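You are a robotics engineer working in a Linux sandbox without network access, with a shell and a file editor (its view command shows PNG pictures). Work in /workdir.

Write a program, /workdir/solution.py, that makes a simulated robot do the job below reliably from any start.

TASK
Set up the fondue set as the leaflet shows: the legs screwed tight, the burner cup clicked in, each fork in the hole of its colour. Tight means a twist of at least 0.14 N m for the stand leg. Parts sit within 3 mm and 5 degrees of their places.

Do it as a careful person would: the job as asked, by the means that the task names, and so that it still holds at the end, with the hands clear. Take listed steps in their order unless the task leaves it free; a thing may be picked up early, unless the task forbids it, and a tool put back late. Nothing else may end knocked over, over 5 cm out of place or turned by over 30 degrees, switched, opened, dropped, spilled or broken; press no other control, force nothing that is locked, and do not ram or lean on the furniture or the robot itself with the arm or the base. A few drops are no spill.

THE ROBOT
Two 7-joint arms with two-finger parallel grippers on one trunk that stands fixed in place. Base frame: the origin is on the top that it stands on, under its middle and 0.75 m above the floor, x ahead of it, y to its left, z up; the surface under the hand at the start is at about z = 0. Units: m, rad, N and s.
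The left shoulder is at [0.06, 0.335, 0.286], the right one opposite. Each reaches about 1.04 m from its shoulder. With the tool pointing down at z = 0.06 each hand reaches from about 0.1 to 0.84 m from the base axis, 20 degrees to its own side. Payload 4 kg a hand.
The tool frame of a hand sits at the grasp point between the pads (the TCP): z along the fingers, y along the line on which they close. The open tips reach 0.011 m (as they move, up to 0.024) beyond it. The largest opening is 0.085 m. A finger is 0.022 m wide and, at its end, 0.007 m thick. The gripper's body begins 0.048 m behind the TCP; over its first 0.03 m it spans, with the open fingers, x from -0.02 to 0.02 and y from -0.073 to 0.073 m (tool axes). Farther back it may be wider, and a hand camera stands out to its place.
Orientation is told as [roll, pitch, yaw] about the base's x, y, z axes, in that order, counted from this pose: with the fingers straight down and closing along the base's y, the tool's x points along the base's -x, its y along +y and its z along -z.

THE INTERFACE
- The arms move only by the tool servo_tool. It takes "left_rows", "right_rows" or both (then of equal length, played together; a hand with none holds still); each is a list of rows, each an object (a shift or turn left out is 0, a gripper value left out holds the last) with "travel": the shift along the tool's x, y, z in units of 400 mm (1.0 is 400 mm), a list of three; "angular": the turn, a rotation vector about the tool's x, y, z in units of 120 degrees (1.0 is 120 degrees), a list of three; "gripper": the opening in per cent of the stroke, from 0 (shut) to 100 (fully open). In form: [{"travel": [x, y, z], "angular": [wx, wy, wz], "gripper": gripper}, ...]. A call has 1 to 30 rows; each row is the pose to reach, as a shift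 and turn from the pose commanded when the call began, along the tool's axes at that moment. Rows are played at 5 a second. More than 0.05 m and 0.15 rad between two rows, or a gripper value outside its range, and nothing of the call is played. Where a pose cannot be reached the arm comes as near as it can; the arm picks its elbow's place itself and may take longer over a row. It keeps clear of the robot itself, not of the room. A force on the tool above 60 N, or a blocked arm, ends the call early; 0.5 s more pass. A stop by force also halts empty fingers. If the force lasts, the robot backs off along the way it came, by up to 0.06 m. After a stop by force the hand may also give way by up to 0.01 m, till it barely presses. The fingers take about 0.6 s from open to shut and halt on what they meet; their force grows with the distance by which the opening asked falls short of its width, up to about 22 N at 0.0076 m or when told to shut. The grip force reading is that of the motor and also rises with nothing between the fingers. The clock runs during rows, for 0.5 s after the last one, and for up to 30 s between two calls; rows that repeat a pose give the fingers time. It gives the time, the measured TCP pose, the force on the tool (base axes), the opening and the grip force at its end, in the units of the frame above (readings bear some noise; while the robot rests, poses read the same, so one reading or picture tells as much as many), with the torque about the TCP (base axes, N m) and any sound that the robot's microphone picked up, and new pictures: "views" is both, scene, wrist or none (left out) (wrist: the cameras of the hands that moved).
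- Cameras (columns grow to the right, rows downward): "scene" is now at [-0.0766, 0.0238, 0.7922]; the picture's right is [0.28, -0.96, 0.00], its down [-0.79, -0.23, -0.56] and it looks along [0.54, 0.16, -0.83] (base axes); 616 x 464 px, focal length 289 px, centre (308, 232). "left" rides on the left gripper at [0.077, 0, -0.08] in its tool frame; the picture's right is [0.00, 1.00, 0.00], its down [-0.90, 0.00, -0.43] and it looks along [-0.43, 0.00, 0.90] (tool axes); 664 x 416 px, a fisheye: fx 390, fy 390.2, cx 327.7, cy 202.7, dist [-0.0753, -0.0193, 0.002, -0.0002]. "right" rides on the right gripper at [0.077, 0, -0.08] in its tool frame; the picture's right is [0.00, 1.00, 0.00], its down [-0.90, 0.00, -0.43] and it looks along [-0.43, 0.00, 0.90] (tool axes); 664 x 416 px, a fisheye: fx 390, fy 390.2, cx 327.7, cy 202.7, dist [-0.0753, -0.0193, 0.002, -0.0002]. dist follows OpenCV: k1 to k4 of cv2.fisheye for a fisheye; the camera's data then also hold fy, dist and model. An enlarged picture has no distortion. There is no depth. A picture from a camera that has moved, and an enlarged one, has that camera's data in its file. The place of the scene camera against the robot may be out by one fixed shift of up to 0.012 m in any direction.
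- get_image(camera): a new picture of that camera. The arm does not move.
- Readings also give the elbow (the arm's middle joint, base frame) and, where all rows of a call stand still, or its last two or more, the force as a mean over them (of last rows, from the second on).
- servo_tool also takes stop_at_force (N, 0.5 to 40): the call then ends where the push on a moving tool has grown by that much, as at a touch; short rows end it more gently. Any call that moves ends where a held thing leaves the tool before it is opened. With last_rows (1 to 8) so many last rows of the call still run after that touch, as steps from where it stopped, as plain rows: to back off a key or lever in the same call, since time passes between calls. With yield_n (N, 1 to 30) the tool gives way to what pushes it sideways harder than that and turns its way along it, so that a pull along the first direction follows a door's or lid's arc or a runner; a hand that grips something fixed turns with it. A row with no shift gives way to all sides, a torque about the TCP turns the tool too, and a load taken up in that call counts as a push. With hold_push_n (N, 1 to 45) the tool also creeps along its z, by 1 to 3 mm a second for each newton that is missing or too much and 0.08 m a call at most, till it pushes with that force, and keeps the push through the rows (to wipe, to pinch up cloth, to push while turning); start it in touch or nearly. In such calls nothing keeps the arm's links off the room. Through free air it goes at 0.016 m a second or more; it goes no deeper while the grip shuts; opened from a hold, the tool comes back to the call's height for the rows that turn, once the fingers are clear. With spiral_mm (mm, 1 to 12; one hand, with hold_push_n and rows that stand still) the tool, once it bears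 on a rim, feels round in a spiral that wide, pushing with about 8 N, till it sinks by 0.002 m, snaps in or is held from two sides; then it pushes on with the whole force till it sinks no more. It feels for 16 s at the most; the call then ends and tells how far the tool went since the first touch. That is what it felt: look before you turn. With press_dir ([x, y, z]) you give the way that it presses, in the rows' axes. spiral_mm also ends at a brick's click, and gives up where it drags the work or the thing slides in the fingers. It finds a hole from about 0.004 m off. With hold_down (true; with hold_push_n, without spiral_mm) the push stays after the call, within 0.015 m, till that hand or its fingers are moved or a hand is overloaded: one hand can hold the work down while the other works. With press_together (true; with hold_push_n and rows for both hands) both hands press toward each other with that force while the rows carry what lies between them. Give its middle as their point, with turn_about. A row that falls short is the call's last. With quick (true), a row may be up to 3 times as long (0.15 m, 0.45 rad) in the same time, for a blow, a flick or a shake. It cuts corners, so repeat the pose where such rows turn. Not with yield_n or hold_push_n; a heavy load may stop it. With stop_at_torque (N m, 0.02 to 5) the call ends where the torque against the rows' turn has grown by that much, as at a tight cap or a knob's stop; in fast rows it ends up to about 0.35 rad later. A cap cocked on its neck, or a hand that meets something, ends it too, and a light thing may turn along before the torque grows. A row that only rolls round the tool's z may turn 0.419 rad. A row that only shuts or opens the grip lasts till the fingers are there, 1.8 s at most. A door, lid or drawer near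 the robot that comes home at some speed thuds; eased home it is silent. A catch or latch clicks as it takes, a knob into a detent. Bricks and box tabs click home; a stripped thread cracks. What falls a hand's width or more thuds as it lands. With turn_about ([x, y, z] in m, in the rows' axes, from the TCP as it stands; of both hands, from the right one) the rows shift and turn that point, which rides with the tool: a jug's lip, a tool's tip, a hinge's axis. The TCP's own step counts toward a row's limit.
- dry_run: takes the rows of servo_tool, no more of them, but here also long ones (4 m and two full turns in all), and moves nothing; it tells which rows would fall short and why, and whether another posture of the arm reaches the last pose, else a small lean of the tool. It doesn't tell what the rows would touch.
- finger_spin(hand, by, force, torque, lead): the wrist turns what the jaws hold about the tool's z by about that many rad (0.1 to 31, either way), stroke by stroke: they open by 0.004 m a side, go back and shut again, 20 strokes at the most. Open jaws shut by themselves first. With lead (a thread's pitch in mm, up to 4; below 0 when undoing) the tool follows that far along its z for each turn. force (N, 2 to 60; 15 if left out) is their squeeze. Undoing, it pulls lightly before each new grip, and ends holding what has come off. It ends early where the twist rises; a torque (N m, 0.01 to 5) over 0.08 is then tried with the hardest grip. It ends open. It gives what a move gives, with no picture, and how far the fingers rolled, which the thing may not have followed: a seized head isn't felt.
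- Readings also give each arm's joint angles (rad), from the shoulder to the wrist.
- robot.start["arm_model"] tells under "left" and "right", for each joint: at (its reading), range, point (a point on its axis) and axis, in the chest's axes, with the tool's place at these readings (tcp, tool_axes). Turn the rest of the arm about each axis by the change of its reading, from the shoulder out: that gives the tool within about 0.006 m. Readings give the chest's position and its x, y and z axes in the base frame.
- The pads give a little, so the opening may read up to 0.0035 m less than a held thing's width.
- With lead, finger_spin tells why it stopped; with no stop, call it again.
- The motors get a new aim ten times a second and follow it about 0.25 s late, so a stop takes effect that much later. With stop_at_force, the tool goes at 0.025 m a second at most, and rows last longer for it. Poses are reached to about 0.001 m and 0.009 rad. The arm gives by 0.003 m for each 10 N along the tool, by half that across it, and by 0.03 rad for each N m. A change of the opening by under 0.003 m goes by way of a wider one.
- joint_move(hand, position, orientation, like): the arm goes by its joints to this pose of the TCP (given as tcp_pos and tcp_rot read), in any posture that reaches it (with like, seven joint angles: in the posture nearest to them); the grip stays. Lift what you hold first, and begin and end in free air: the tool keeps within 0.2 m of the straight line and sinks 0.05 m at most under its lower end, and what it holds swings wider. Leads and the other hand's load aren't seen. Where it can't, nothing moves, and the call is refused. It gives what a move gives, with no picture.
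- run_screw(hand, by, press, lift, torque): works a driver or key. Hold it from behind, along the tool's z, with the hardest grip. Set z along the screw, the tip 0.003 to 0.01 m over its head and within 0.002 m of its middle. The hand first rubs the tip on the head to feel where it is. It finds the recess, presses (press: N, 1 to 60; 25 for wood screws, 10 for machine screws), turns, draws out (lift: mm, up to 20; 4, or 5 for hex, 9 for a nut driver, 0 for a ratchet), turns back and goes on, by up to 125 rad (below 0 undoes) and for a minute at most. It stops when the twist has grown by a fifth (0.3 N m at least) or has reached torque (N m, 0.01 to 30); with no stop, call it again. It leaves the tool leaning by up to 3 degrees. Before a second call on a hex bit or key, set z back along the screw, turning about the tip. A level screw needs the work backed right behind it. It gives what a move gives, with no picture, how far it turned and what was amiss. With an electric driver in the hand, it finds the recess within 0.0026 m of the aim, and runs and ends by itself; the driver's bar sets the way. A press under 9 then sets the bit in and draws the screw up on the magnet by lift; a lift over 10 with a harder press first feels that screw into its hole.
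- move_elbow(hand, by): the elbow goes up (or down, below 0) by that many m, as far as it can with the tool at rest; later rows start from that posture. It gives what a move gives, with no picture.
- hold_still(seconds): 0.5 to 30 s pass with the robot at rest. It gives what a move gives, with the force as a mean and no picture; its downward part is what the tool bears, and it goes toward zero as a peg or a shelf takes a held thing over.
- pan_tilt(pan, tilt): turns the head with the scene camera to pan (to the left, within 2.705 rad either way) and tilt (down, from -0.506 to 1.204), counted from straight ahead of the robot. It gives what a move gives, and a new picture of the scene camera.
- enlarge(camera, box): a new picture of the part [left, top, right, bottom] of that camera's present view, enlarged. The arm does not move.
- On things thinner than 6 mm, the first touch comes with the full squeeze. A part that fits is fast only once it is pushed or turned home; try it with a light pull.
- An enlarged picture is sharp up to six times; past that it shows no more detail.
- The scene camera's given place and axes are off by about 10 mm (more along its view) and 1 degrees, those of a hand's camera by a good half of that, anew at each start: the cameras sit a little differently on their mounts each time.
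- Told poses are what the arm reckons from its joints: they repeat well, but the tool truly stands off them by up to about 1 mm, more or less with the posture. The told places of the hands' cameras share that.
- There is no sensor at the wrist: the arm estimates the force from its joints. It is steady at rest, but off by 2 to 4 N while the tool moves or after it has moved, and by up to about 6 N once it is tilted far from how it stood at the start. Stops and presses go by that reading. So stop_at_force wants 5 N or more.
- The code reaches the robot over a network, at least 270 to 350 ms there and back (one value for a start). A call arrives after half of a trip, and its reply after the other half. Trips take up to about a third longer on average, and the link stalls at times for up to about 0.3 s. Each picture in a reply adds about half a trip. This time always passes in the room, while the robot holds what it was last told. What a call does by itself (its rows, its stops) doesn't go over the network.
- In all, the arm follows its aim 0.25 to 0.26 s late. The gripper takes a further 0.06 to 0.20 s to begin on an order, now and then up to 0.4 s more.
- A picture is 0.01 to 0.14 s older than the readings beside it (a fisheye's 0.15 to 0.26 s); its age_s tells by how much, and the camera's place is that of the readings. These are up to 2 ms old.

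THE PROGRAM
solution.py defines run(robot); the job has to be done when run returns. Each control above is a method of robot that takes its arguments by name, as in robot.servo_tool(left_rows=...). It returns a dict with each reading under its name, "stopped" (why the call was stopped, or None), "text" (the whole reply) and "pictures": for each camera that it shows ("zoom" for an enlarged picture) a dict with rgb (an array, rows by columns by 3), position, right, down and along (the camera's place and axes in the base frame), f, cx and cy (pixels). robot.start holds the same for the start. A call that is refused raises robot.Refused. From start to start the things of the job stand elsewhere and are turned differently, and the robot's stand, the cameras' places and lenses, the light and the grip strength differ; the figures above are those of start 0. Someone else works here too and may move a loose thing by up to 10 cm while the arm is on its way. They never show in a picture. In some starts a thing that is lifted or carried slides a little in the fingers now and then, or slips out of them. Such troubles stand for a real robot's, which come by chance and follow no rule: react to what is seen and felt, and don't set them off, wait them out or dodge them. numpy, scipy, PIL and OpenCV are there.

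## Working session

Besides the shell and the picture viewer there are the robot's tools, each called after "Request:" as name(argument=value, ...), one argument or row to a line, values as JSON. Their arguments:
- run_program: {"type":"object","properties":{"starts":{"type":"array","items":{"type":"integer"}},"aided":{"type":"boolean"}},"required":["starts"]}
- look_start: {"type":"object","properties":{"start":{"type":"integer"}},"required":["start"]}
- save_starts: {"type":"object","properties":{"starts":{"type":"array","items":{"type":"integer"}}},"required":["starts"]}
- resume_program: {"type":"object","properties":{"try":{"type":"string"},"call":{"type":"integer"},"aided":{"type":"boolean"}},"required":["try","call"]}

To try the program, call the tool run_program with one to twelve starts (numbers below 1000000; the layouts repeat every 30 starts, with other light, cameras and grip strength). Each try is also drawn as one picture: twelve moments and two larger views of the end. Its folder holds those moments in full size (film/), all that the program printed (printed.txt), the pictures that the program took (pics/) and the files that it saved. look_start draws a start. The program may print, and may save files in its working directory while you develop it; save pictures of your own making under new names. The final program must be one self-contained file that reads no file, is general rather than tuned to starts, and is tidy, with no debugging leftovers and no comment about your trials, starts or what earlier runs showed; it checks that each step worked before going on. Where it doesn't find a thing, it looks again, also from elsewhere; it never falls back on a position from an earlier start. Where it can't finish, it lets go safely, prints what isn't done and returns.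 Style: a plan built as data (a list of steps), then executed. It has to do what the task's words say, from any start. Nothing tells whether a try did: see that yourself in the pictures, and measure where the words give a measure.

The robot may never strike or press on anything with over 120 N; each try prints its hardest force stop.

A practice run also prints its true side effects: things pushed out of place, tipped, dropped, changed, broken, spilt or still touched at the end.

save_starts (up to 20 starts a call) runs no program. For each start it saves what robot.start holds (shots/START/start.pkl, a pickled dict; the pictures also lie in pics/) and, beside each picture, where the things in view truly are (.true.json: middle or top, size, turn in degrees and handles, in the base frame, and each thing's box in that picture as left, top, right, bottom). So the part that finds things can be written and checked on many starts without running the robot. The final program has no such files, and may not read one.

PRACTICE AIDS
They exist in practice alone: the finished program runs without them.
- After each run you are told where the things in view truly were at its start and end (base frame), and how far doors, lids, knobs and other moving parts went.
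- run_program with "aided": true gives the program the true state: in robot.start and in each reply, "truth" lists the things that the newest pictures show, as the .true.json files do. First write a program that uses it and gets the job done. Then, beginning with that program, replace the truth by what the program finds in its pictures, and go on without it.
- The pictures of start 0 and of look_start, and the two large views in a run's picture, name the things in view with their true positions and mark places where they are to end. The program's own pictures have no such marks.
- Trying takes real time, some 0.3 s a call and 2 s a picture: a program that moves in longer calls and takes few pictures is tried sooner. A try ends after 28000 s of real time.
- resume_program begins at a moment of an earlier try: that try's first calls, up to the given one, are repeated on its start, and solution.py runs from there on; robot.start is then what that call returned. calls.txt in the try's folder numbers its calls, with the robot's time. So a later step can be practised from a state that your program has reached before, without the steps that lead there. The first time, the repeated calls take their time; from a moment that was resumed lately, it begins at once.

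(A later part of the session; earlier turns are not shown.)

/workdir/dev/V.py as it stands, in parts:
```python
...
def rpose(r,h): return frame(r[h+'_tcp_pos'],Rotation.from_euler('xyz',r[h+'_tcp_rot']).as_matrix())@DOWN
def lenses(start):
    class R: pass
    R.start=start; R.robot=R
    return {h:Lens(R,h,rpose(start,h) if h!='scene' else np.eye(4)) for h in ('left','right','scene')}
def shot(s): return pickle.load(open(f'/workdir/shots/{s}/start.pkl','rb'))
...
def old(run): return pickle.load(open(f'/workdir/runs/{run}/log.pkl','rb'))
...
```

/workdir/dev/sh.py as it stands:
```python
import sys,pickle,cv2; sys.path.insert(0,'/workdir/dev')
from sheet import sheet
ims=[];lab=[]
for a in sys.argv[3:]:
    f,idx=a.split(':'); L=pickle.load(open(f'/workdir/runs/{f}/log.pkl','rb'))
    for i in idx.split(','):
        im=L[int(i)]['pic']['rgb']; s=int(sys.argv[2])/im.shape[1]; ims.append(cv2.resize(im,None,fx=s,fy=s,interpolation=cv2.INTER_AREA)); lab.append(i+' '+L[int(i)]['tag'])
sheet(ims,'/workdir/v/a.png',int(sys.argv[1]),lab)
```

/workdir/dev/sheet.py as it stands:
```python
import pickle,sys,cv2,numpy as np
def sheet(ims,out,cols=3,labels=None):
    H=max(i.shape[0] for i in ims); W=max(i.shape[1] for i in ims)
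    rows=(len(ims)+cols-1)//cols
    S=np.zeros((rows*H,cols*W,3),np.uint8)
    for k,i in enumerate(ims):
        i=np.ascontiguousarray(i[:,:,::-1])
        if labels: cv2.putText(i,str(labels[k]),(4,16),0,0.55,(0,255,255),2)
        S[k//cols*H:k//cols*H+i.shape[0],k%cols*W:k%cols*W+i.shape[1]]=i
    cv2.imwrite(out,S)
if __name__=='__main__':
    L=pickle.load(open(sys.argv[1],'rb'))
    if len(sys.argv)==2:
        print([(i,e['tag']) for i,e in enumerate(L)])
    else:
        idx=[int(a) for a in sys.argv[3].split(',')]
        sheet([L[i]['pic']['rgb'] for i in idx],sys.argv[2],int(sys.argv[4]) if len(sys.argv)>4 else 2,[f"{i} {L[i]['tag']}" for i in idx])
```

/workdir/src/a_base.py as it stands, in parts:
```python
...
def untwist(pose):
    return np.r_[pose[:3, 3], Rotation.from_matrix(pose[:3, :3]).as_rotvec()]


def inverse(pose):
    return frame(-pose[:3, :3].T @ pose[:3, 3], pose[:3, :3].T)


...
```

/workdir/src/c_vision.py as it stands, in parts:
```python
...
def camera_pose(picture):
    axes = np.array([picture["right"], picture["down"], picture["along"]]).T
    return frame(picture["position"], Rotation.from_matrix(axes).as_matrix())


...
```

View /workdir/v/a.png

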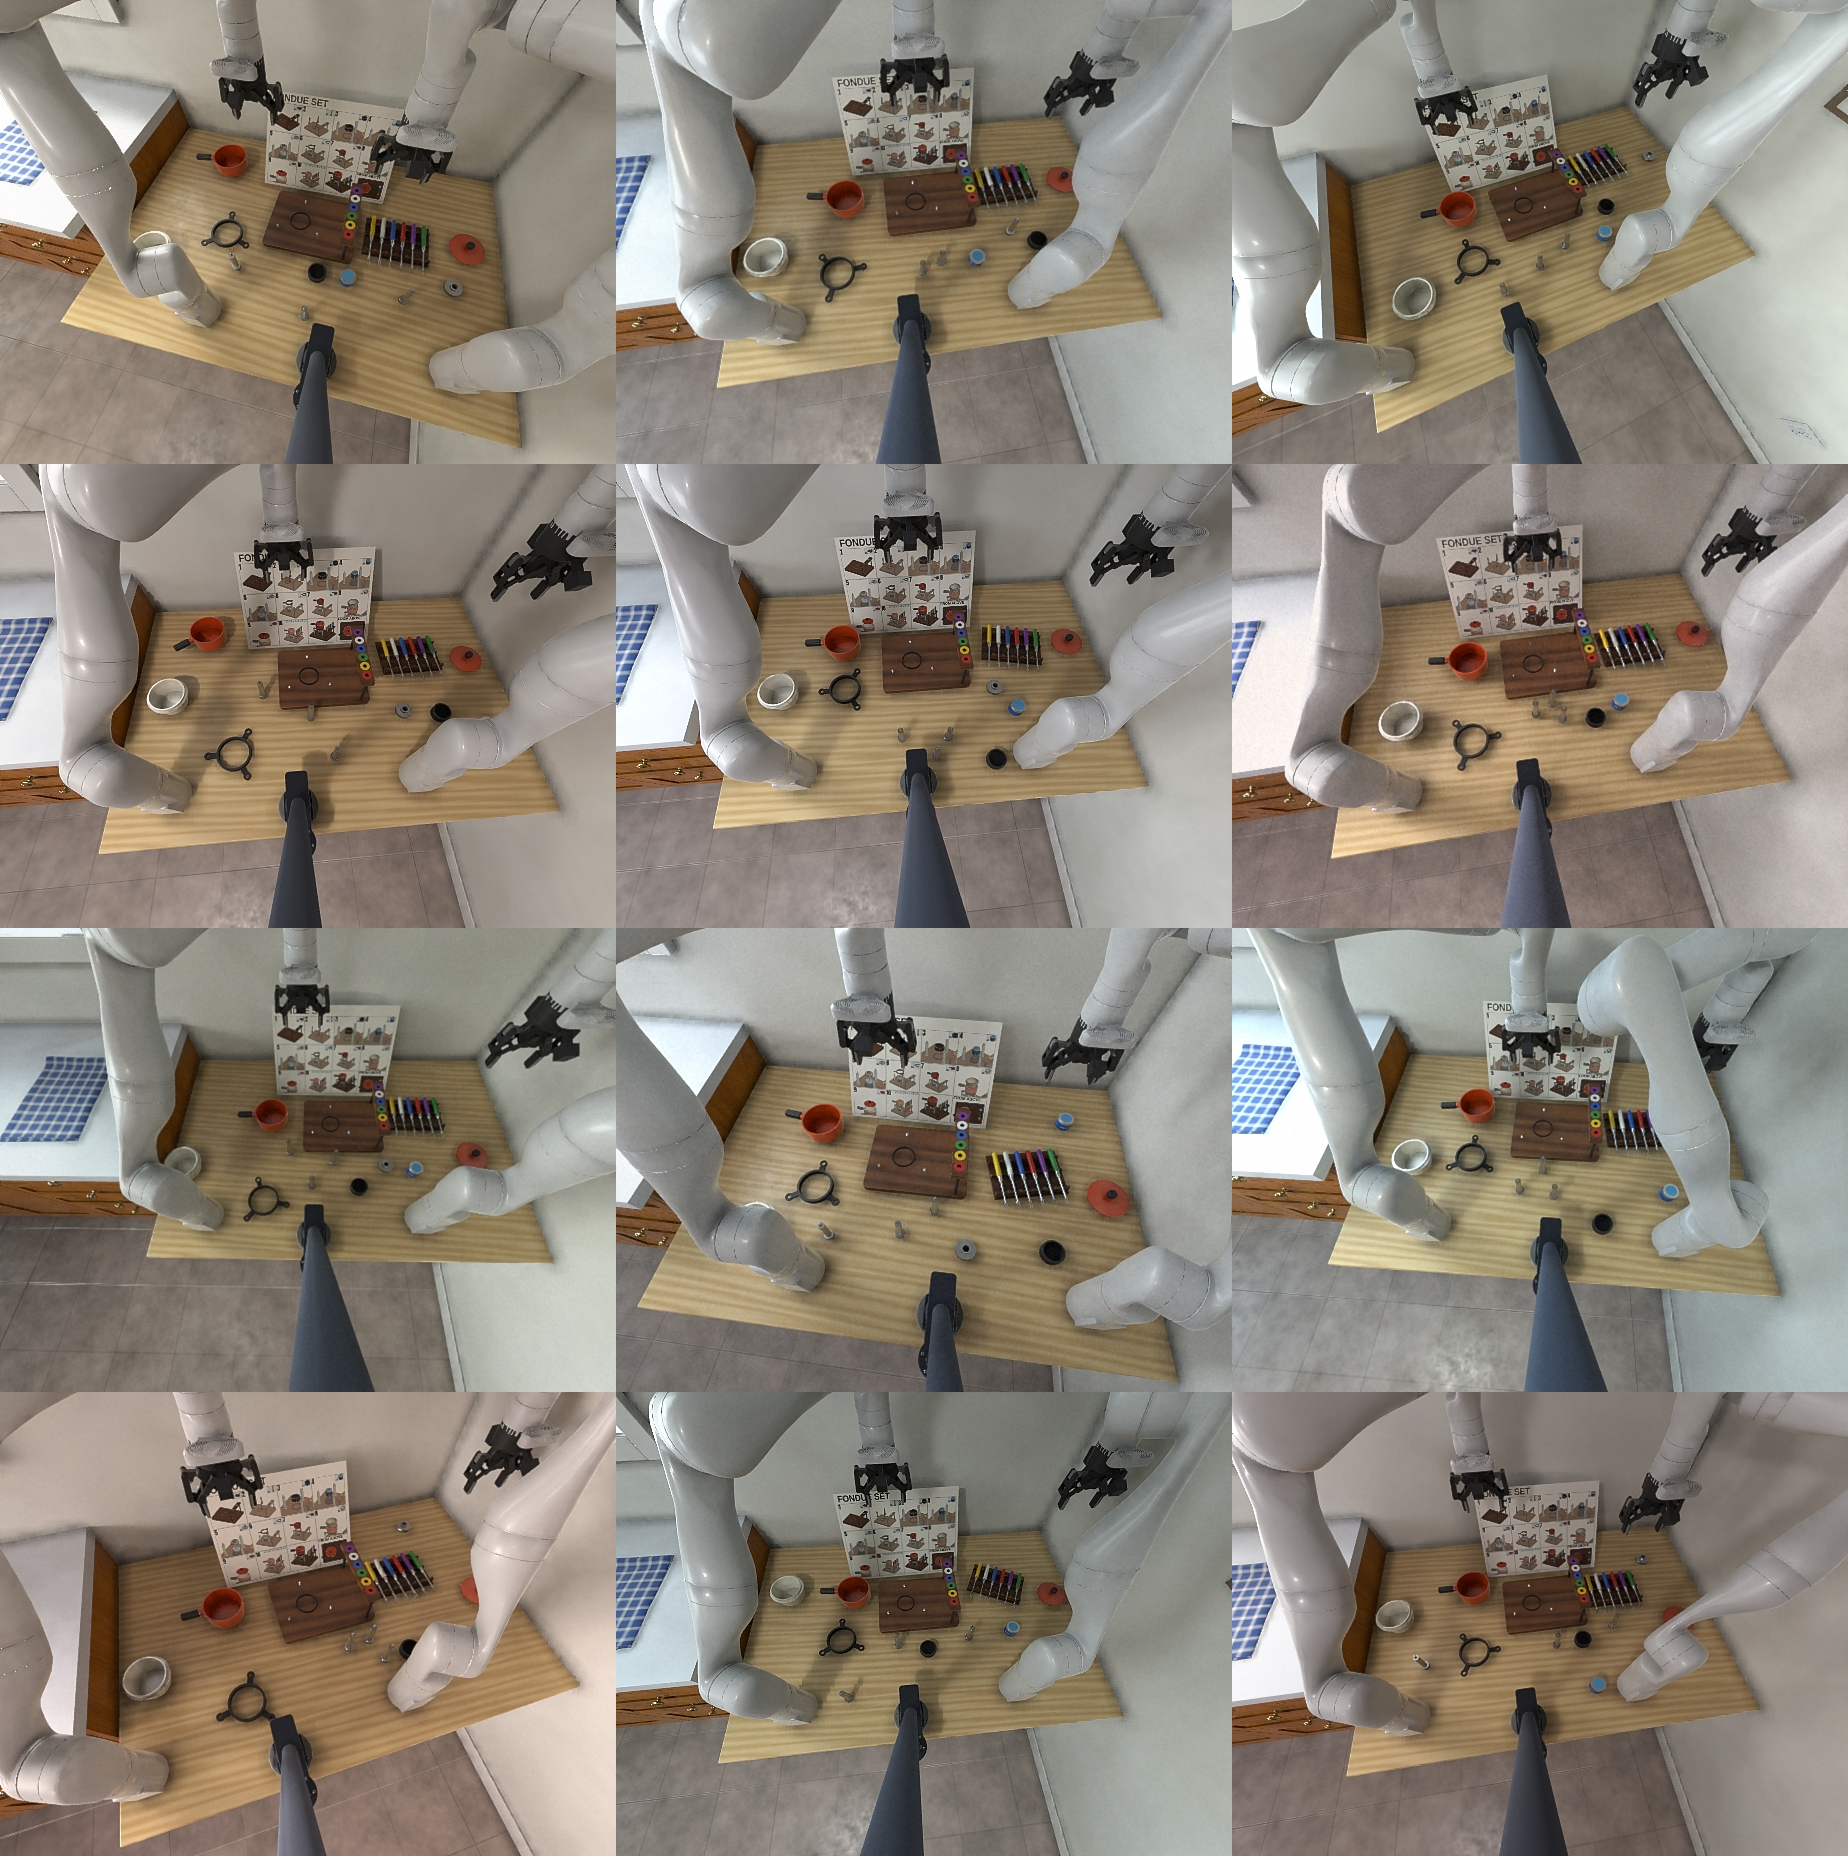

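```bash
cd /workdir && python3 dev/sh.py 4 480 005_start3:1,5,9,13,17 006_start3:3,13,17,31,33,37,25
```

```text
(no output)
```

View /workdir/v/a.png

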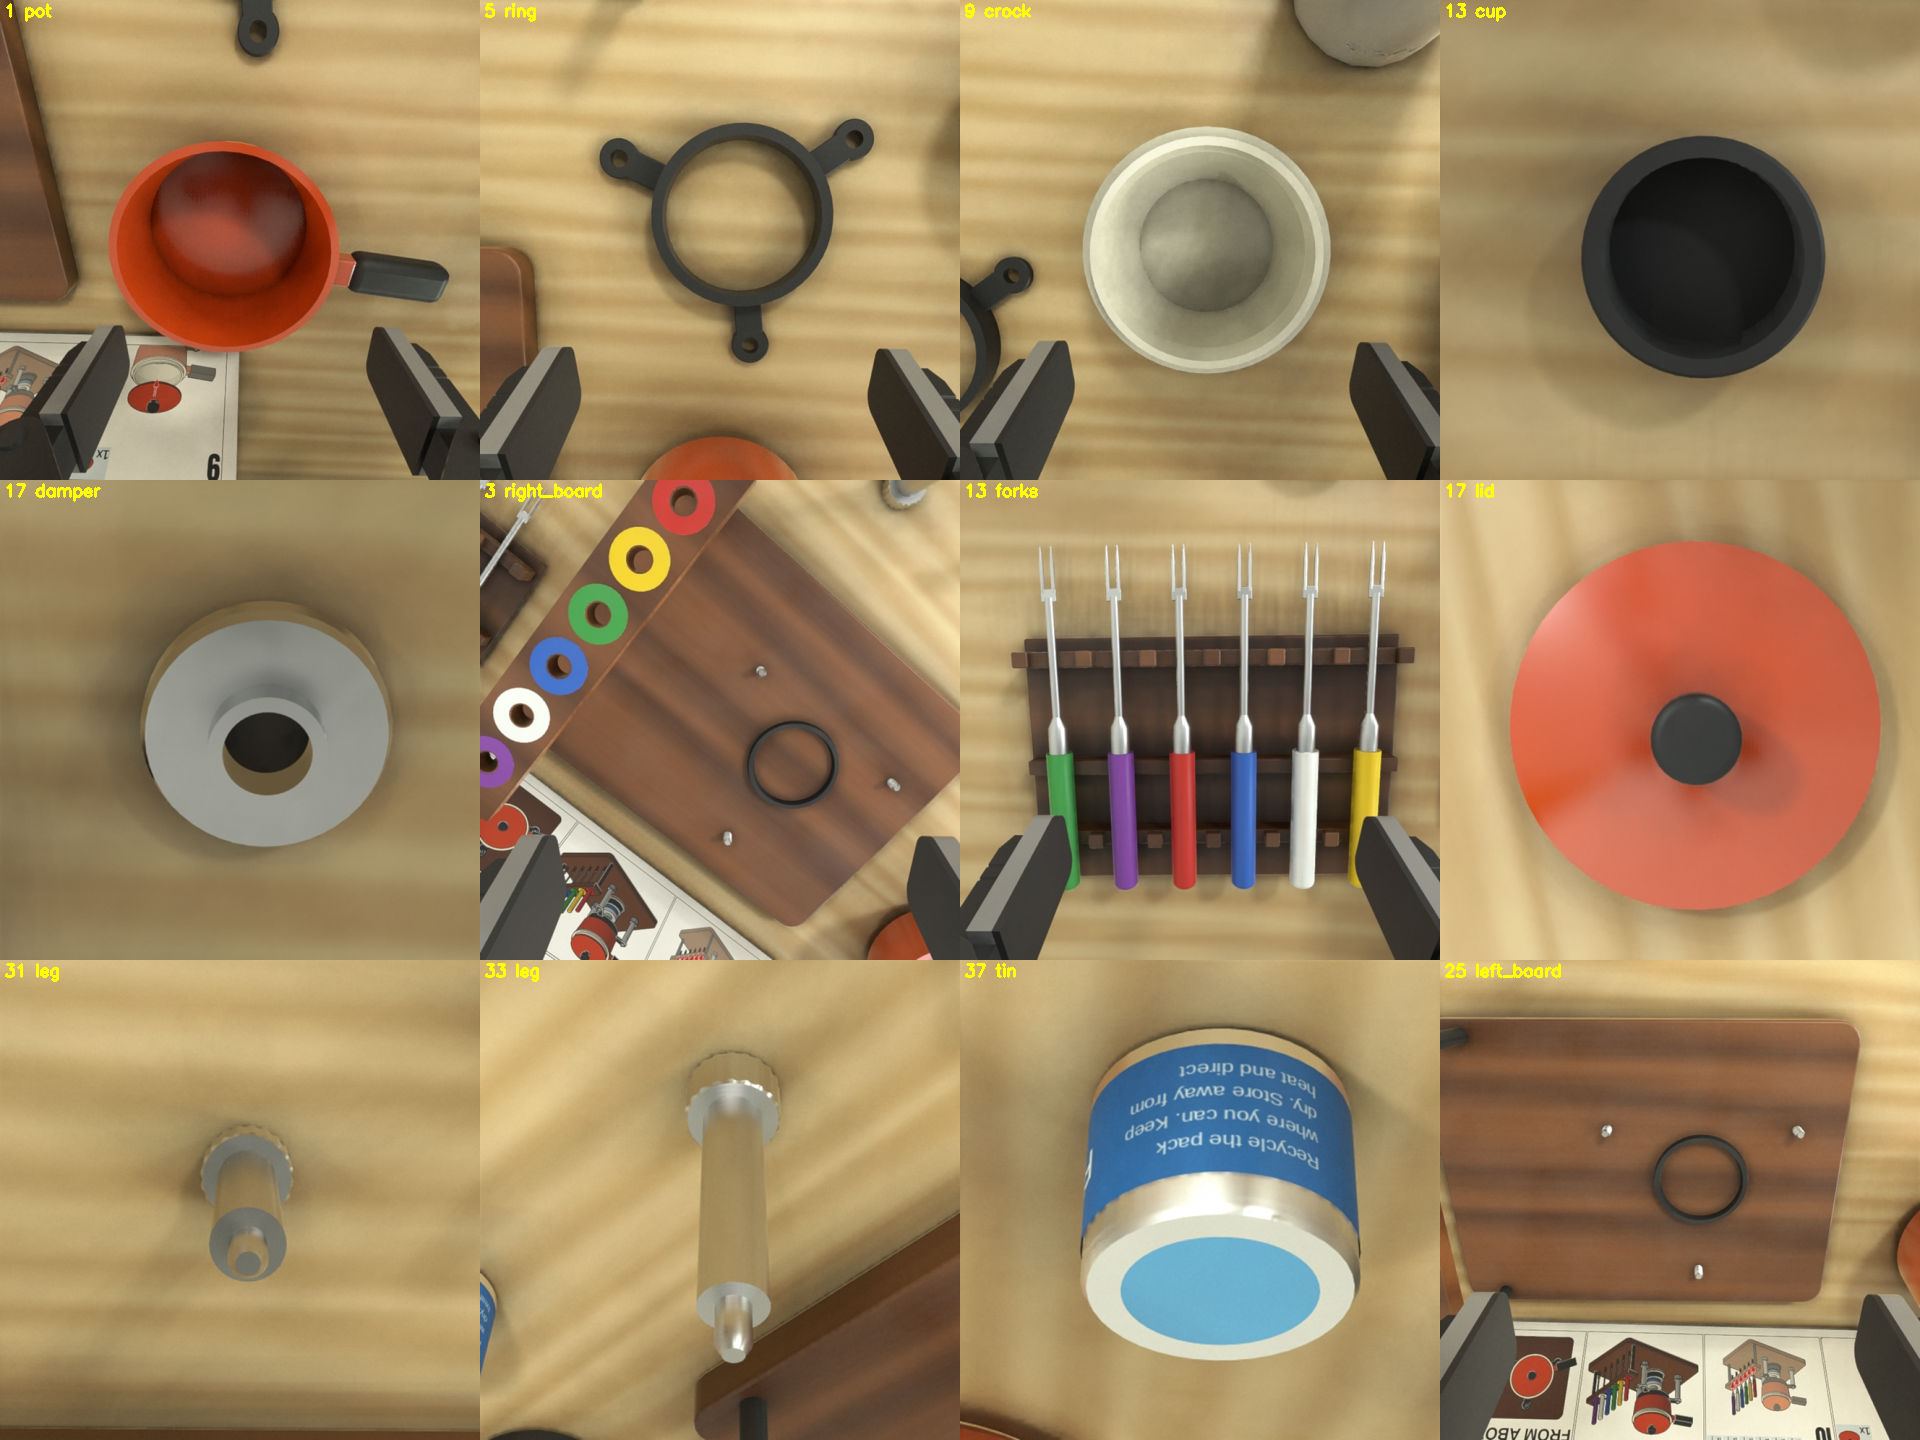

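```bash
cd /workdir/dev && python3 - <<'E'
from V import *
for run in ('005_start3','006_start3','014_start3','015_start3'):
    M={'left':[],'right':[]}
    for e in old(run):
        p=e['pic']; r=e['read']
        h=min(('left','right'),key=lambda h:np.linalg.norm(np.array(r[h+'_tcp_pos'])-p['position']))
        if np.linalg.norm(np.array(r[h+'_tcp_pos'])-p['position'])>0.15: continue
        M[h].append(untwist(inverse(rpose(r,h))@camera_pose(p))*1000)
    for h in M:
        if M[h]: print(run,h,len(M[h]),np.median(M[h],0),np.std(M[h],0))
e=old('014_start3')[0]; print({k:v for k,v in e['pic'].items() if k!='rgb'}); print(e['read']['right_tcp_pos'],e['read']['right_tcp_rot'])
for s in (0,1,2,3,4,5):
    L=lenses(shot(s)); print(s,untwist(L['left'].mount)*1000,untwist(L['right'].mount)*1000)
E
cat m3.py | head -60
```

```text
005_start3 left 12 [  75.94    0.14  -79.15 -348.61 -349.89 1541.64] [0.4  0.13 0.63 0.83 1.58 0.59]
005_start3 right 16 [  77.25    0.11  -79.62 -350.05 -349.25 1541.95] [0.25 0.14 0.14 1.49 1.55 0.38]
006_start3 left 17 [  75.95    0.14  -79.48 -347.87 -349.13 1542.15] [0.71 0.74 0.26 1.41 0.72 0.56]
006_start3 right 22 [  77.1     0.16  -79.55 -348.47 -349.23 1541.16] [0.21 0.35 0.18 0.78 0.66 0.58]
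014_start3 left 2 [  78.09    0.85  -79.65 -350.91 -347.77 1541.87] [0.46 0.33 0.03 0.2  0.36 0.24]
014_start3 right 19 [  77.02    0.03  -79.65 -349.36 -347.32 1542.37] [0.27 0.36 0.33 1.33 1.48 0.87]
015_start3 right 36 [  76.69   -0.25  -79.65 -349.29 -347.93 1542.22] [0.29 0.28 0.35 1.29 1.39 0.85]
{'position': array([ 0.39, -0.47,  0.21]), 'right': array([-0.36, -0.93, -0.  ]), 'down': array([-0.75,  0.29,  0.6 ]), 'along': array([-0.56,  0.22, -0.8 ]), 'f': 443.2, 'cx': 323.2, 'cy': 321.5, 'age_s': 0.177}
[0.3081, -0.4365, 0.1502] [-0.003, -0.197, 2.773]
0 [  77.7     0.6   -79.6  -348.12 -349.08 1542.76] [  77.1    -0.5   -79.6  -348.05 -349.68 1543.16]
1 [  76.5    -1.45  -79.2  -349.1  -348.82 1544.31] [  76.76    0.2   -79.45 -349.64 -348.18 1544.25]
2 [  77.8    -0.9   -79.1  -347.5  -346.86 1540.96] [  76.5     0.2   -79.8  -346.69 -347.32 1542.45]
3 [  75.6     0.05  -79.6  -346.95 -349.34 1541.21] [  77.06    0.55  -79.65 -347.15 -349.7  1541.48]
4 [  75.6    -0.15  -79.3  -349.58 -348.26 1542.02] [  77.1     0.3   -79.7  -350.67 -348.83 1541.01]
5 [  76.1    -0.96  -79.   -349.27 -347.88 1542.17] [  76.9     0.2   -79.7  -347.92 -347.92 1541.82]
from vis0 import *
from sheet import sheet
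L=pickle.load(open('../runs/006_start3/log.pkl','rb')); L5=pickle.load(open('../runs/005_start3/log.pkl','rb'))
def board(q,eye,i):
    R=Rz(q['yaw']); c=np.array([q['x'],q['y'],0]); e=R.T@(eye-c); l=[]
    for k in range(6): l.append(circle([(k-2.5)*.031,-.155,q['hz']],q['dr'],24)); l.append(circle([(k-2.5)*.031,-.155,q['hz']],q['hr'],12))
    l.append(arc([0,0,q['rz']],q['ro2'],e,-1,24)); l.append(arc([0,0,q['rz']],q['ri2'],e,1,24))
    l.append(arc([0,0,q['bz']],q['ro'],e,1,24,0.9)); l.append(arc([0,0,q['bz']],q['ri'],e,-1,24,0.9))
    for k in range(3):
        s=.075*np.array([np.cos(k*2.0944),np.sin(k*2.0944),0])
        l.append(arc(s+[0,0,q['sz']],q['st'],e,-1,6,1.0)); l.append(arc(s+[0,0,q['bz']],q['sr'],e,1,6,1.0))
        l.append(sides(s+[0,0,q['bz']+.001],s+[0,0,q['sz']-.002],q['sr'],e,4))
    P,T=cat(l); return P@R.T+c,T@R.T
q=pickle.load(open('q006.pkl','rb')); q.update(rz=.023,ro2=.034,ri2=.0285,ri=.0285,bz=.018,sz=.03,hr=.0057,yaw=0)
R=[(View(L[i]['pic']),'R',i) for i in (1,3,5,7,9,11)]; Lf=[(View(L[i]['pic']),'L',i) for i in (23,25,27,29)]
cam=lambda c:[c+k for k in 'xyzabc']
pr={k:0.01 for k in cam('R')+cam('L')}
q,ims=fit(R+Lf,board,q,['x','y','dr','hr','rz','ro','ri','ro2','ri2','bz','sz','st','sr']+cam('R')+cam('L'),[4,3,2],pr)
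C={k:q[k] for k in cam('R')+cam('L')}; pickle.dump(C,open('cam3.pkl','wb'))
out=[ims[5]]
def axi(spec):
    def m(q,eye,i):
        l=[];c=np.array([q['x'],q['y'],0]); g=lambda v:q[v] if isinstance(v,str) else v
        for r,z,side in spec:
            if side=='s': l.append(sides(c+[0,0,g(z[0])],c+[0,0,g(z[1])],g(r),eye))
            else: l.append(circle(c+[0,0,g(z)],g(r),40) if side==0 else arc(c+[0,0,g(z)],g(r),eye,side,20))
        return cat(l)
    return m
def go(name,views,m,par,fixed=(),show=-1):
    print(name)
    p=dict(C); p.update(par)
    p,_=fit(views,m,p,['x','y']+(['yaw'] if 'yaw' in par else []),[12,8,5],verbose=False)
    p,ims=fit(views,m,p,[k for k in par if k not in fixed],[6,4,3,2],{k:.003 for k in par if k!='yaw'})
    out.append(ims[show])
V=lambda LL,c,*ii:[(View(LL[i]['pic']),c,i) for i in ii]
go('leg',V(L,'L',31,33,35),axi([('rf',0,1),('rf2','zf',0),('rs',(.022,.07),'s'),('rs','zs',0),('rp',(.081,.087),'s'),('rt','zt',0)]),dict(x=.204,y=-.231,rf=.013,rf2=.0125,zf=.016,rs=.009,zs=.079,rp=.004,rt=.0025,zt=.093),show=1)
go('cup',V(L5,'R',13,15),axi([('ro',0,1),('ro','z',-1),('ri','z2',0),('ro',(.004,.02),'s')]),dict(x=.283,y=-.427,ro=.028,z=.023,ri=.0235,z2=.024))
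go('tin',V(L,'L',37),axi([('r',0,1),('rg',.038,0),('rt',.038,0),('r',(.006,.028),'s'),('r','l0',1),('r','l1',1)]),dict(x=.19,y=-.364,r=.0225,rg=.0155,rt=.021,l0=.004,l1=.03))
go('damper',V(L5,'R',17,19),axi([('r',0,1),('rd','zd',0),('rc','z',1),('ri','z',0),('r','z1',1)]),dict(x=.43,y=-.709,r=.026,rd=.0245,zd=.010,rc=.0115,ri=.009,z=.018,z1=.007))
go('pot',V(L5,'L',1,3),axi([('ro','z',0),('ri','z',0),('rb','zb',1)]),dict(x=.4515,y=.049,ro=.058,ri=.054,z=.061,rb=.053,zb=.008))
go('crock',V(L5,'L',9,11),axi([('rf','zf',1),('ro','z',0),('ri','z',0),('rb','zb',-1)]),dict(x=.208,y=.238,rf=.059,zf=.049,ro=.054,ri=.050,z=.058,rb=.038,zb=.005))
go('lid',V(L,'R',17,19,21),axi([('r','z',0),('rk','zk',-1),('rk','zk0',1)]),dict(x=.12,y=-.528,r=.054,z=.008,rk=.012,zk=.036,zk0=.024))
def ring(q,eye,i):
    c=np.array([q['x'],q['y'],0]); l=[arc(c+[0,0,q['z']],q['ro'],eye,-1,30),arc(c+[0,0,q['z']],q['ri'],eye,1,30),arc(c,q['ro'],eye,1,20,.8),arc(c,q['ri'],eye,-1,20,.8)]
    for k in range(3):
        a=q['yaw']+k*2.0944; s=c+q['R']*np.array([np.cos(a),np.sin(a),0])
        l+=[arc(s+[0,0,q['ze']],q['re'],eye,-1,12),arc(s+[0,0,q['ze']],q['rh'],eye,1,8),arc(s,q['re'],eye,1,12),arc(s,q['rh'],eye,-1,8,.8)]
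    return cat(l)
go('ring',V(L5,'L',5,7),ring,dict(x=.283,y=.053,yaw=0.07,z=.016,ro=.047,ri=.04,R=.075,re=.0105,rh=.0045,ze=.006))
sheet([cv2.resize(i,(600,600),interpolation=cv2.INTER_AREA) for i in out],'../v/a.png',3)
```

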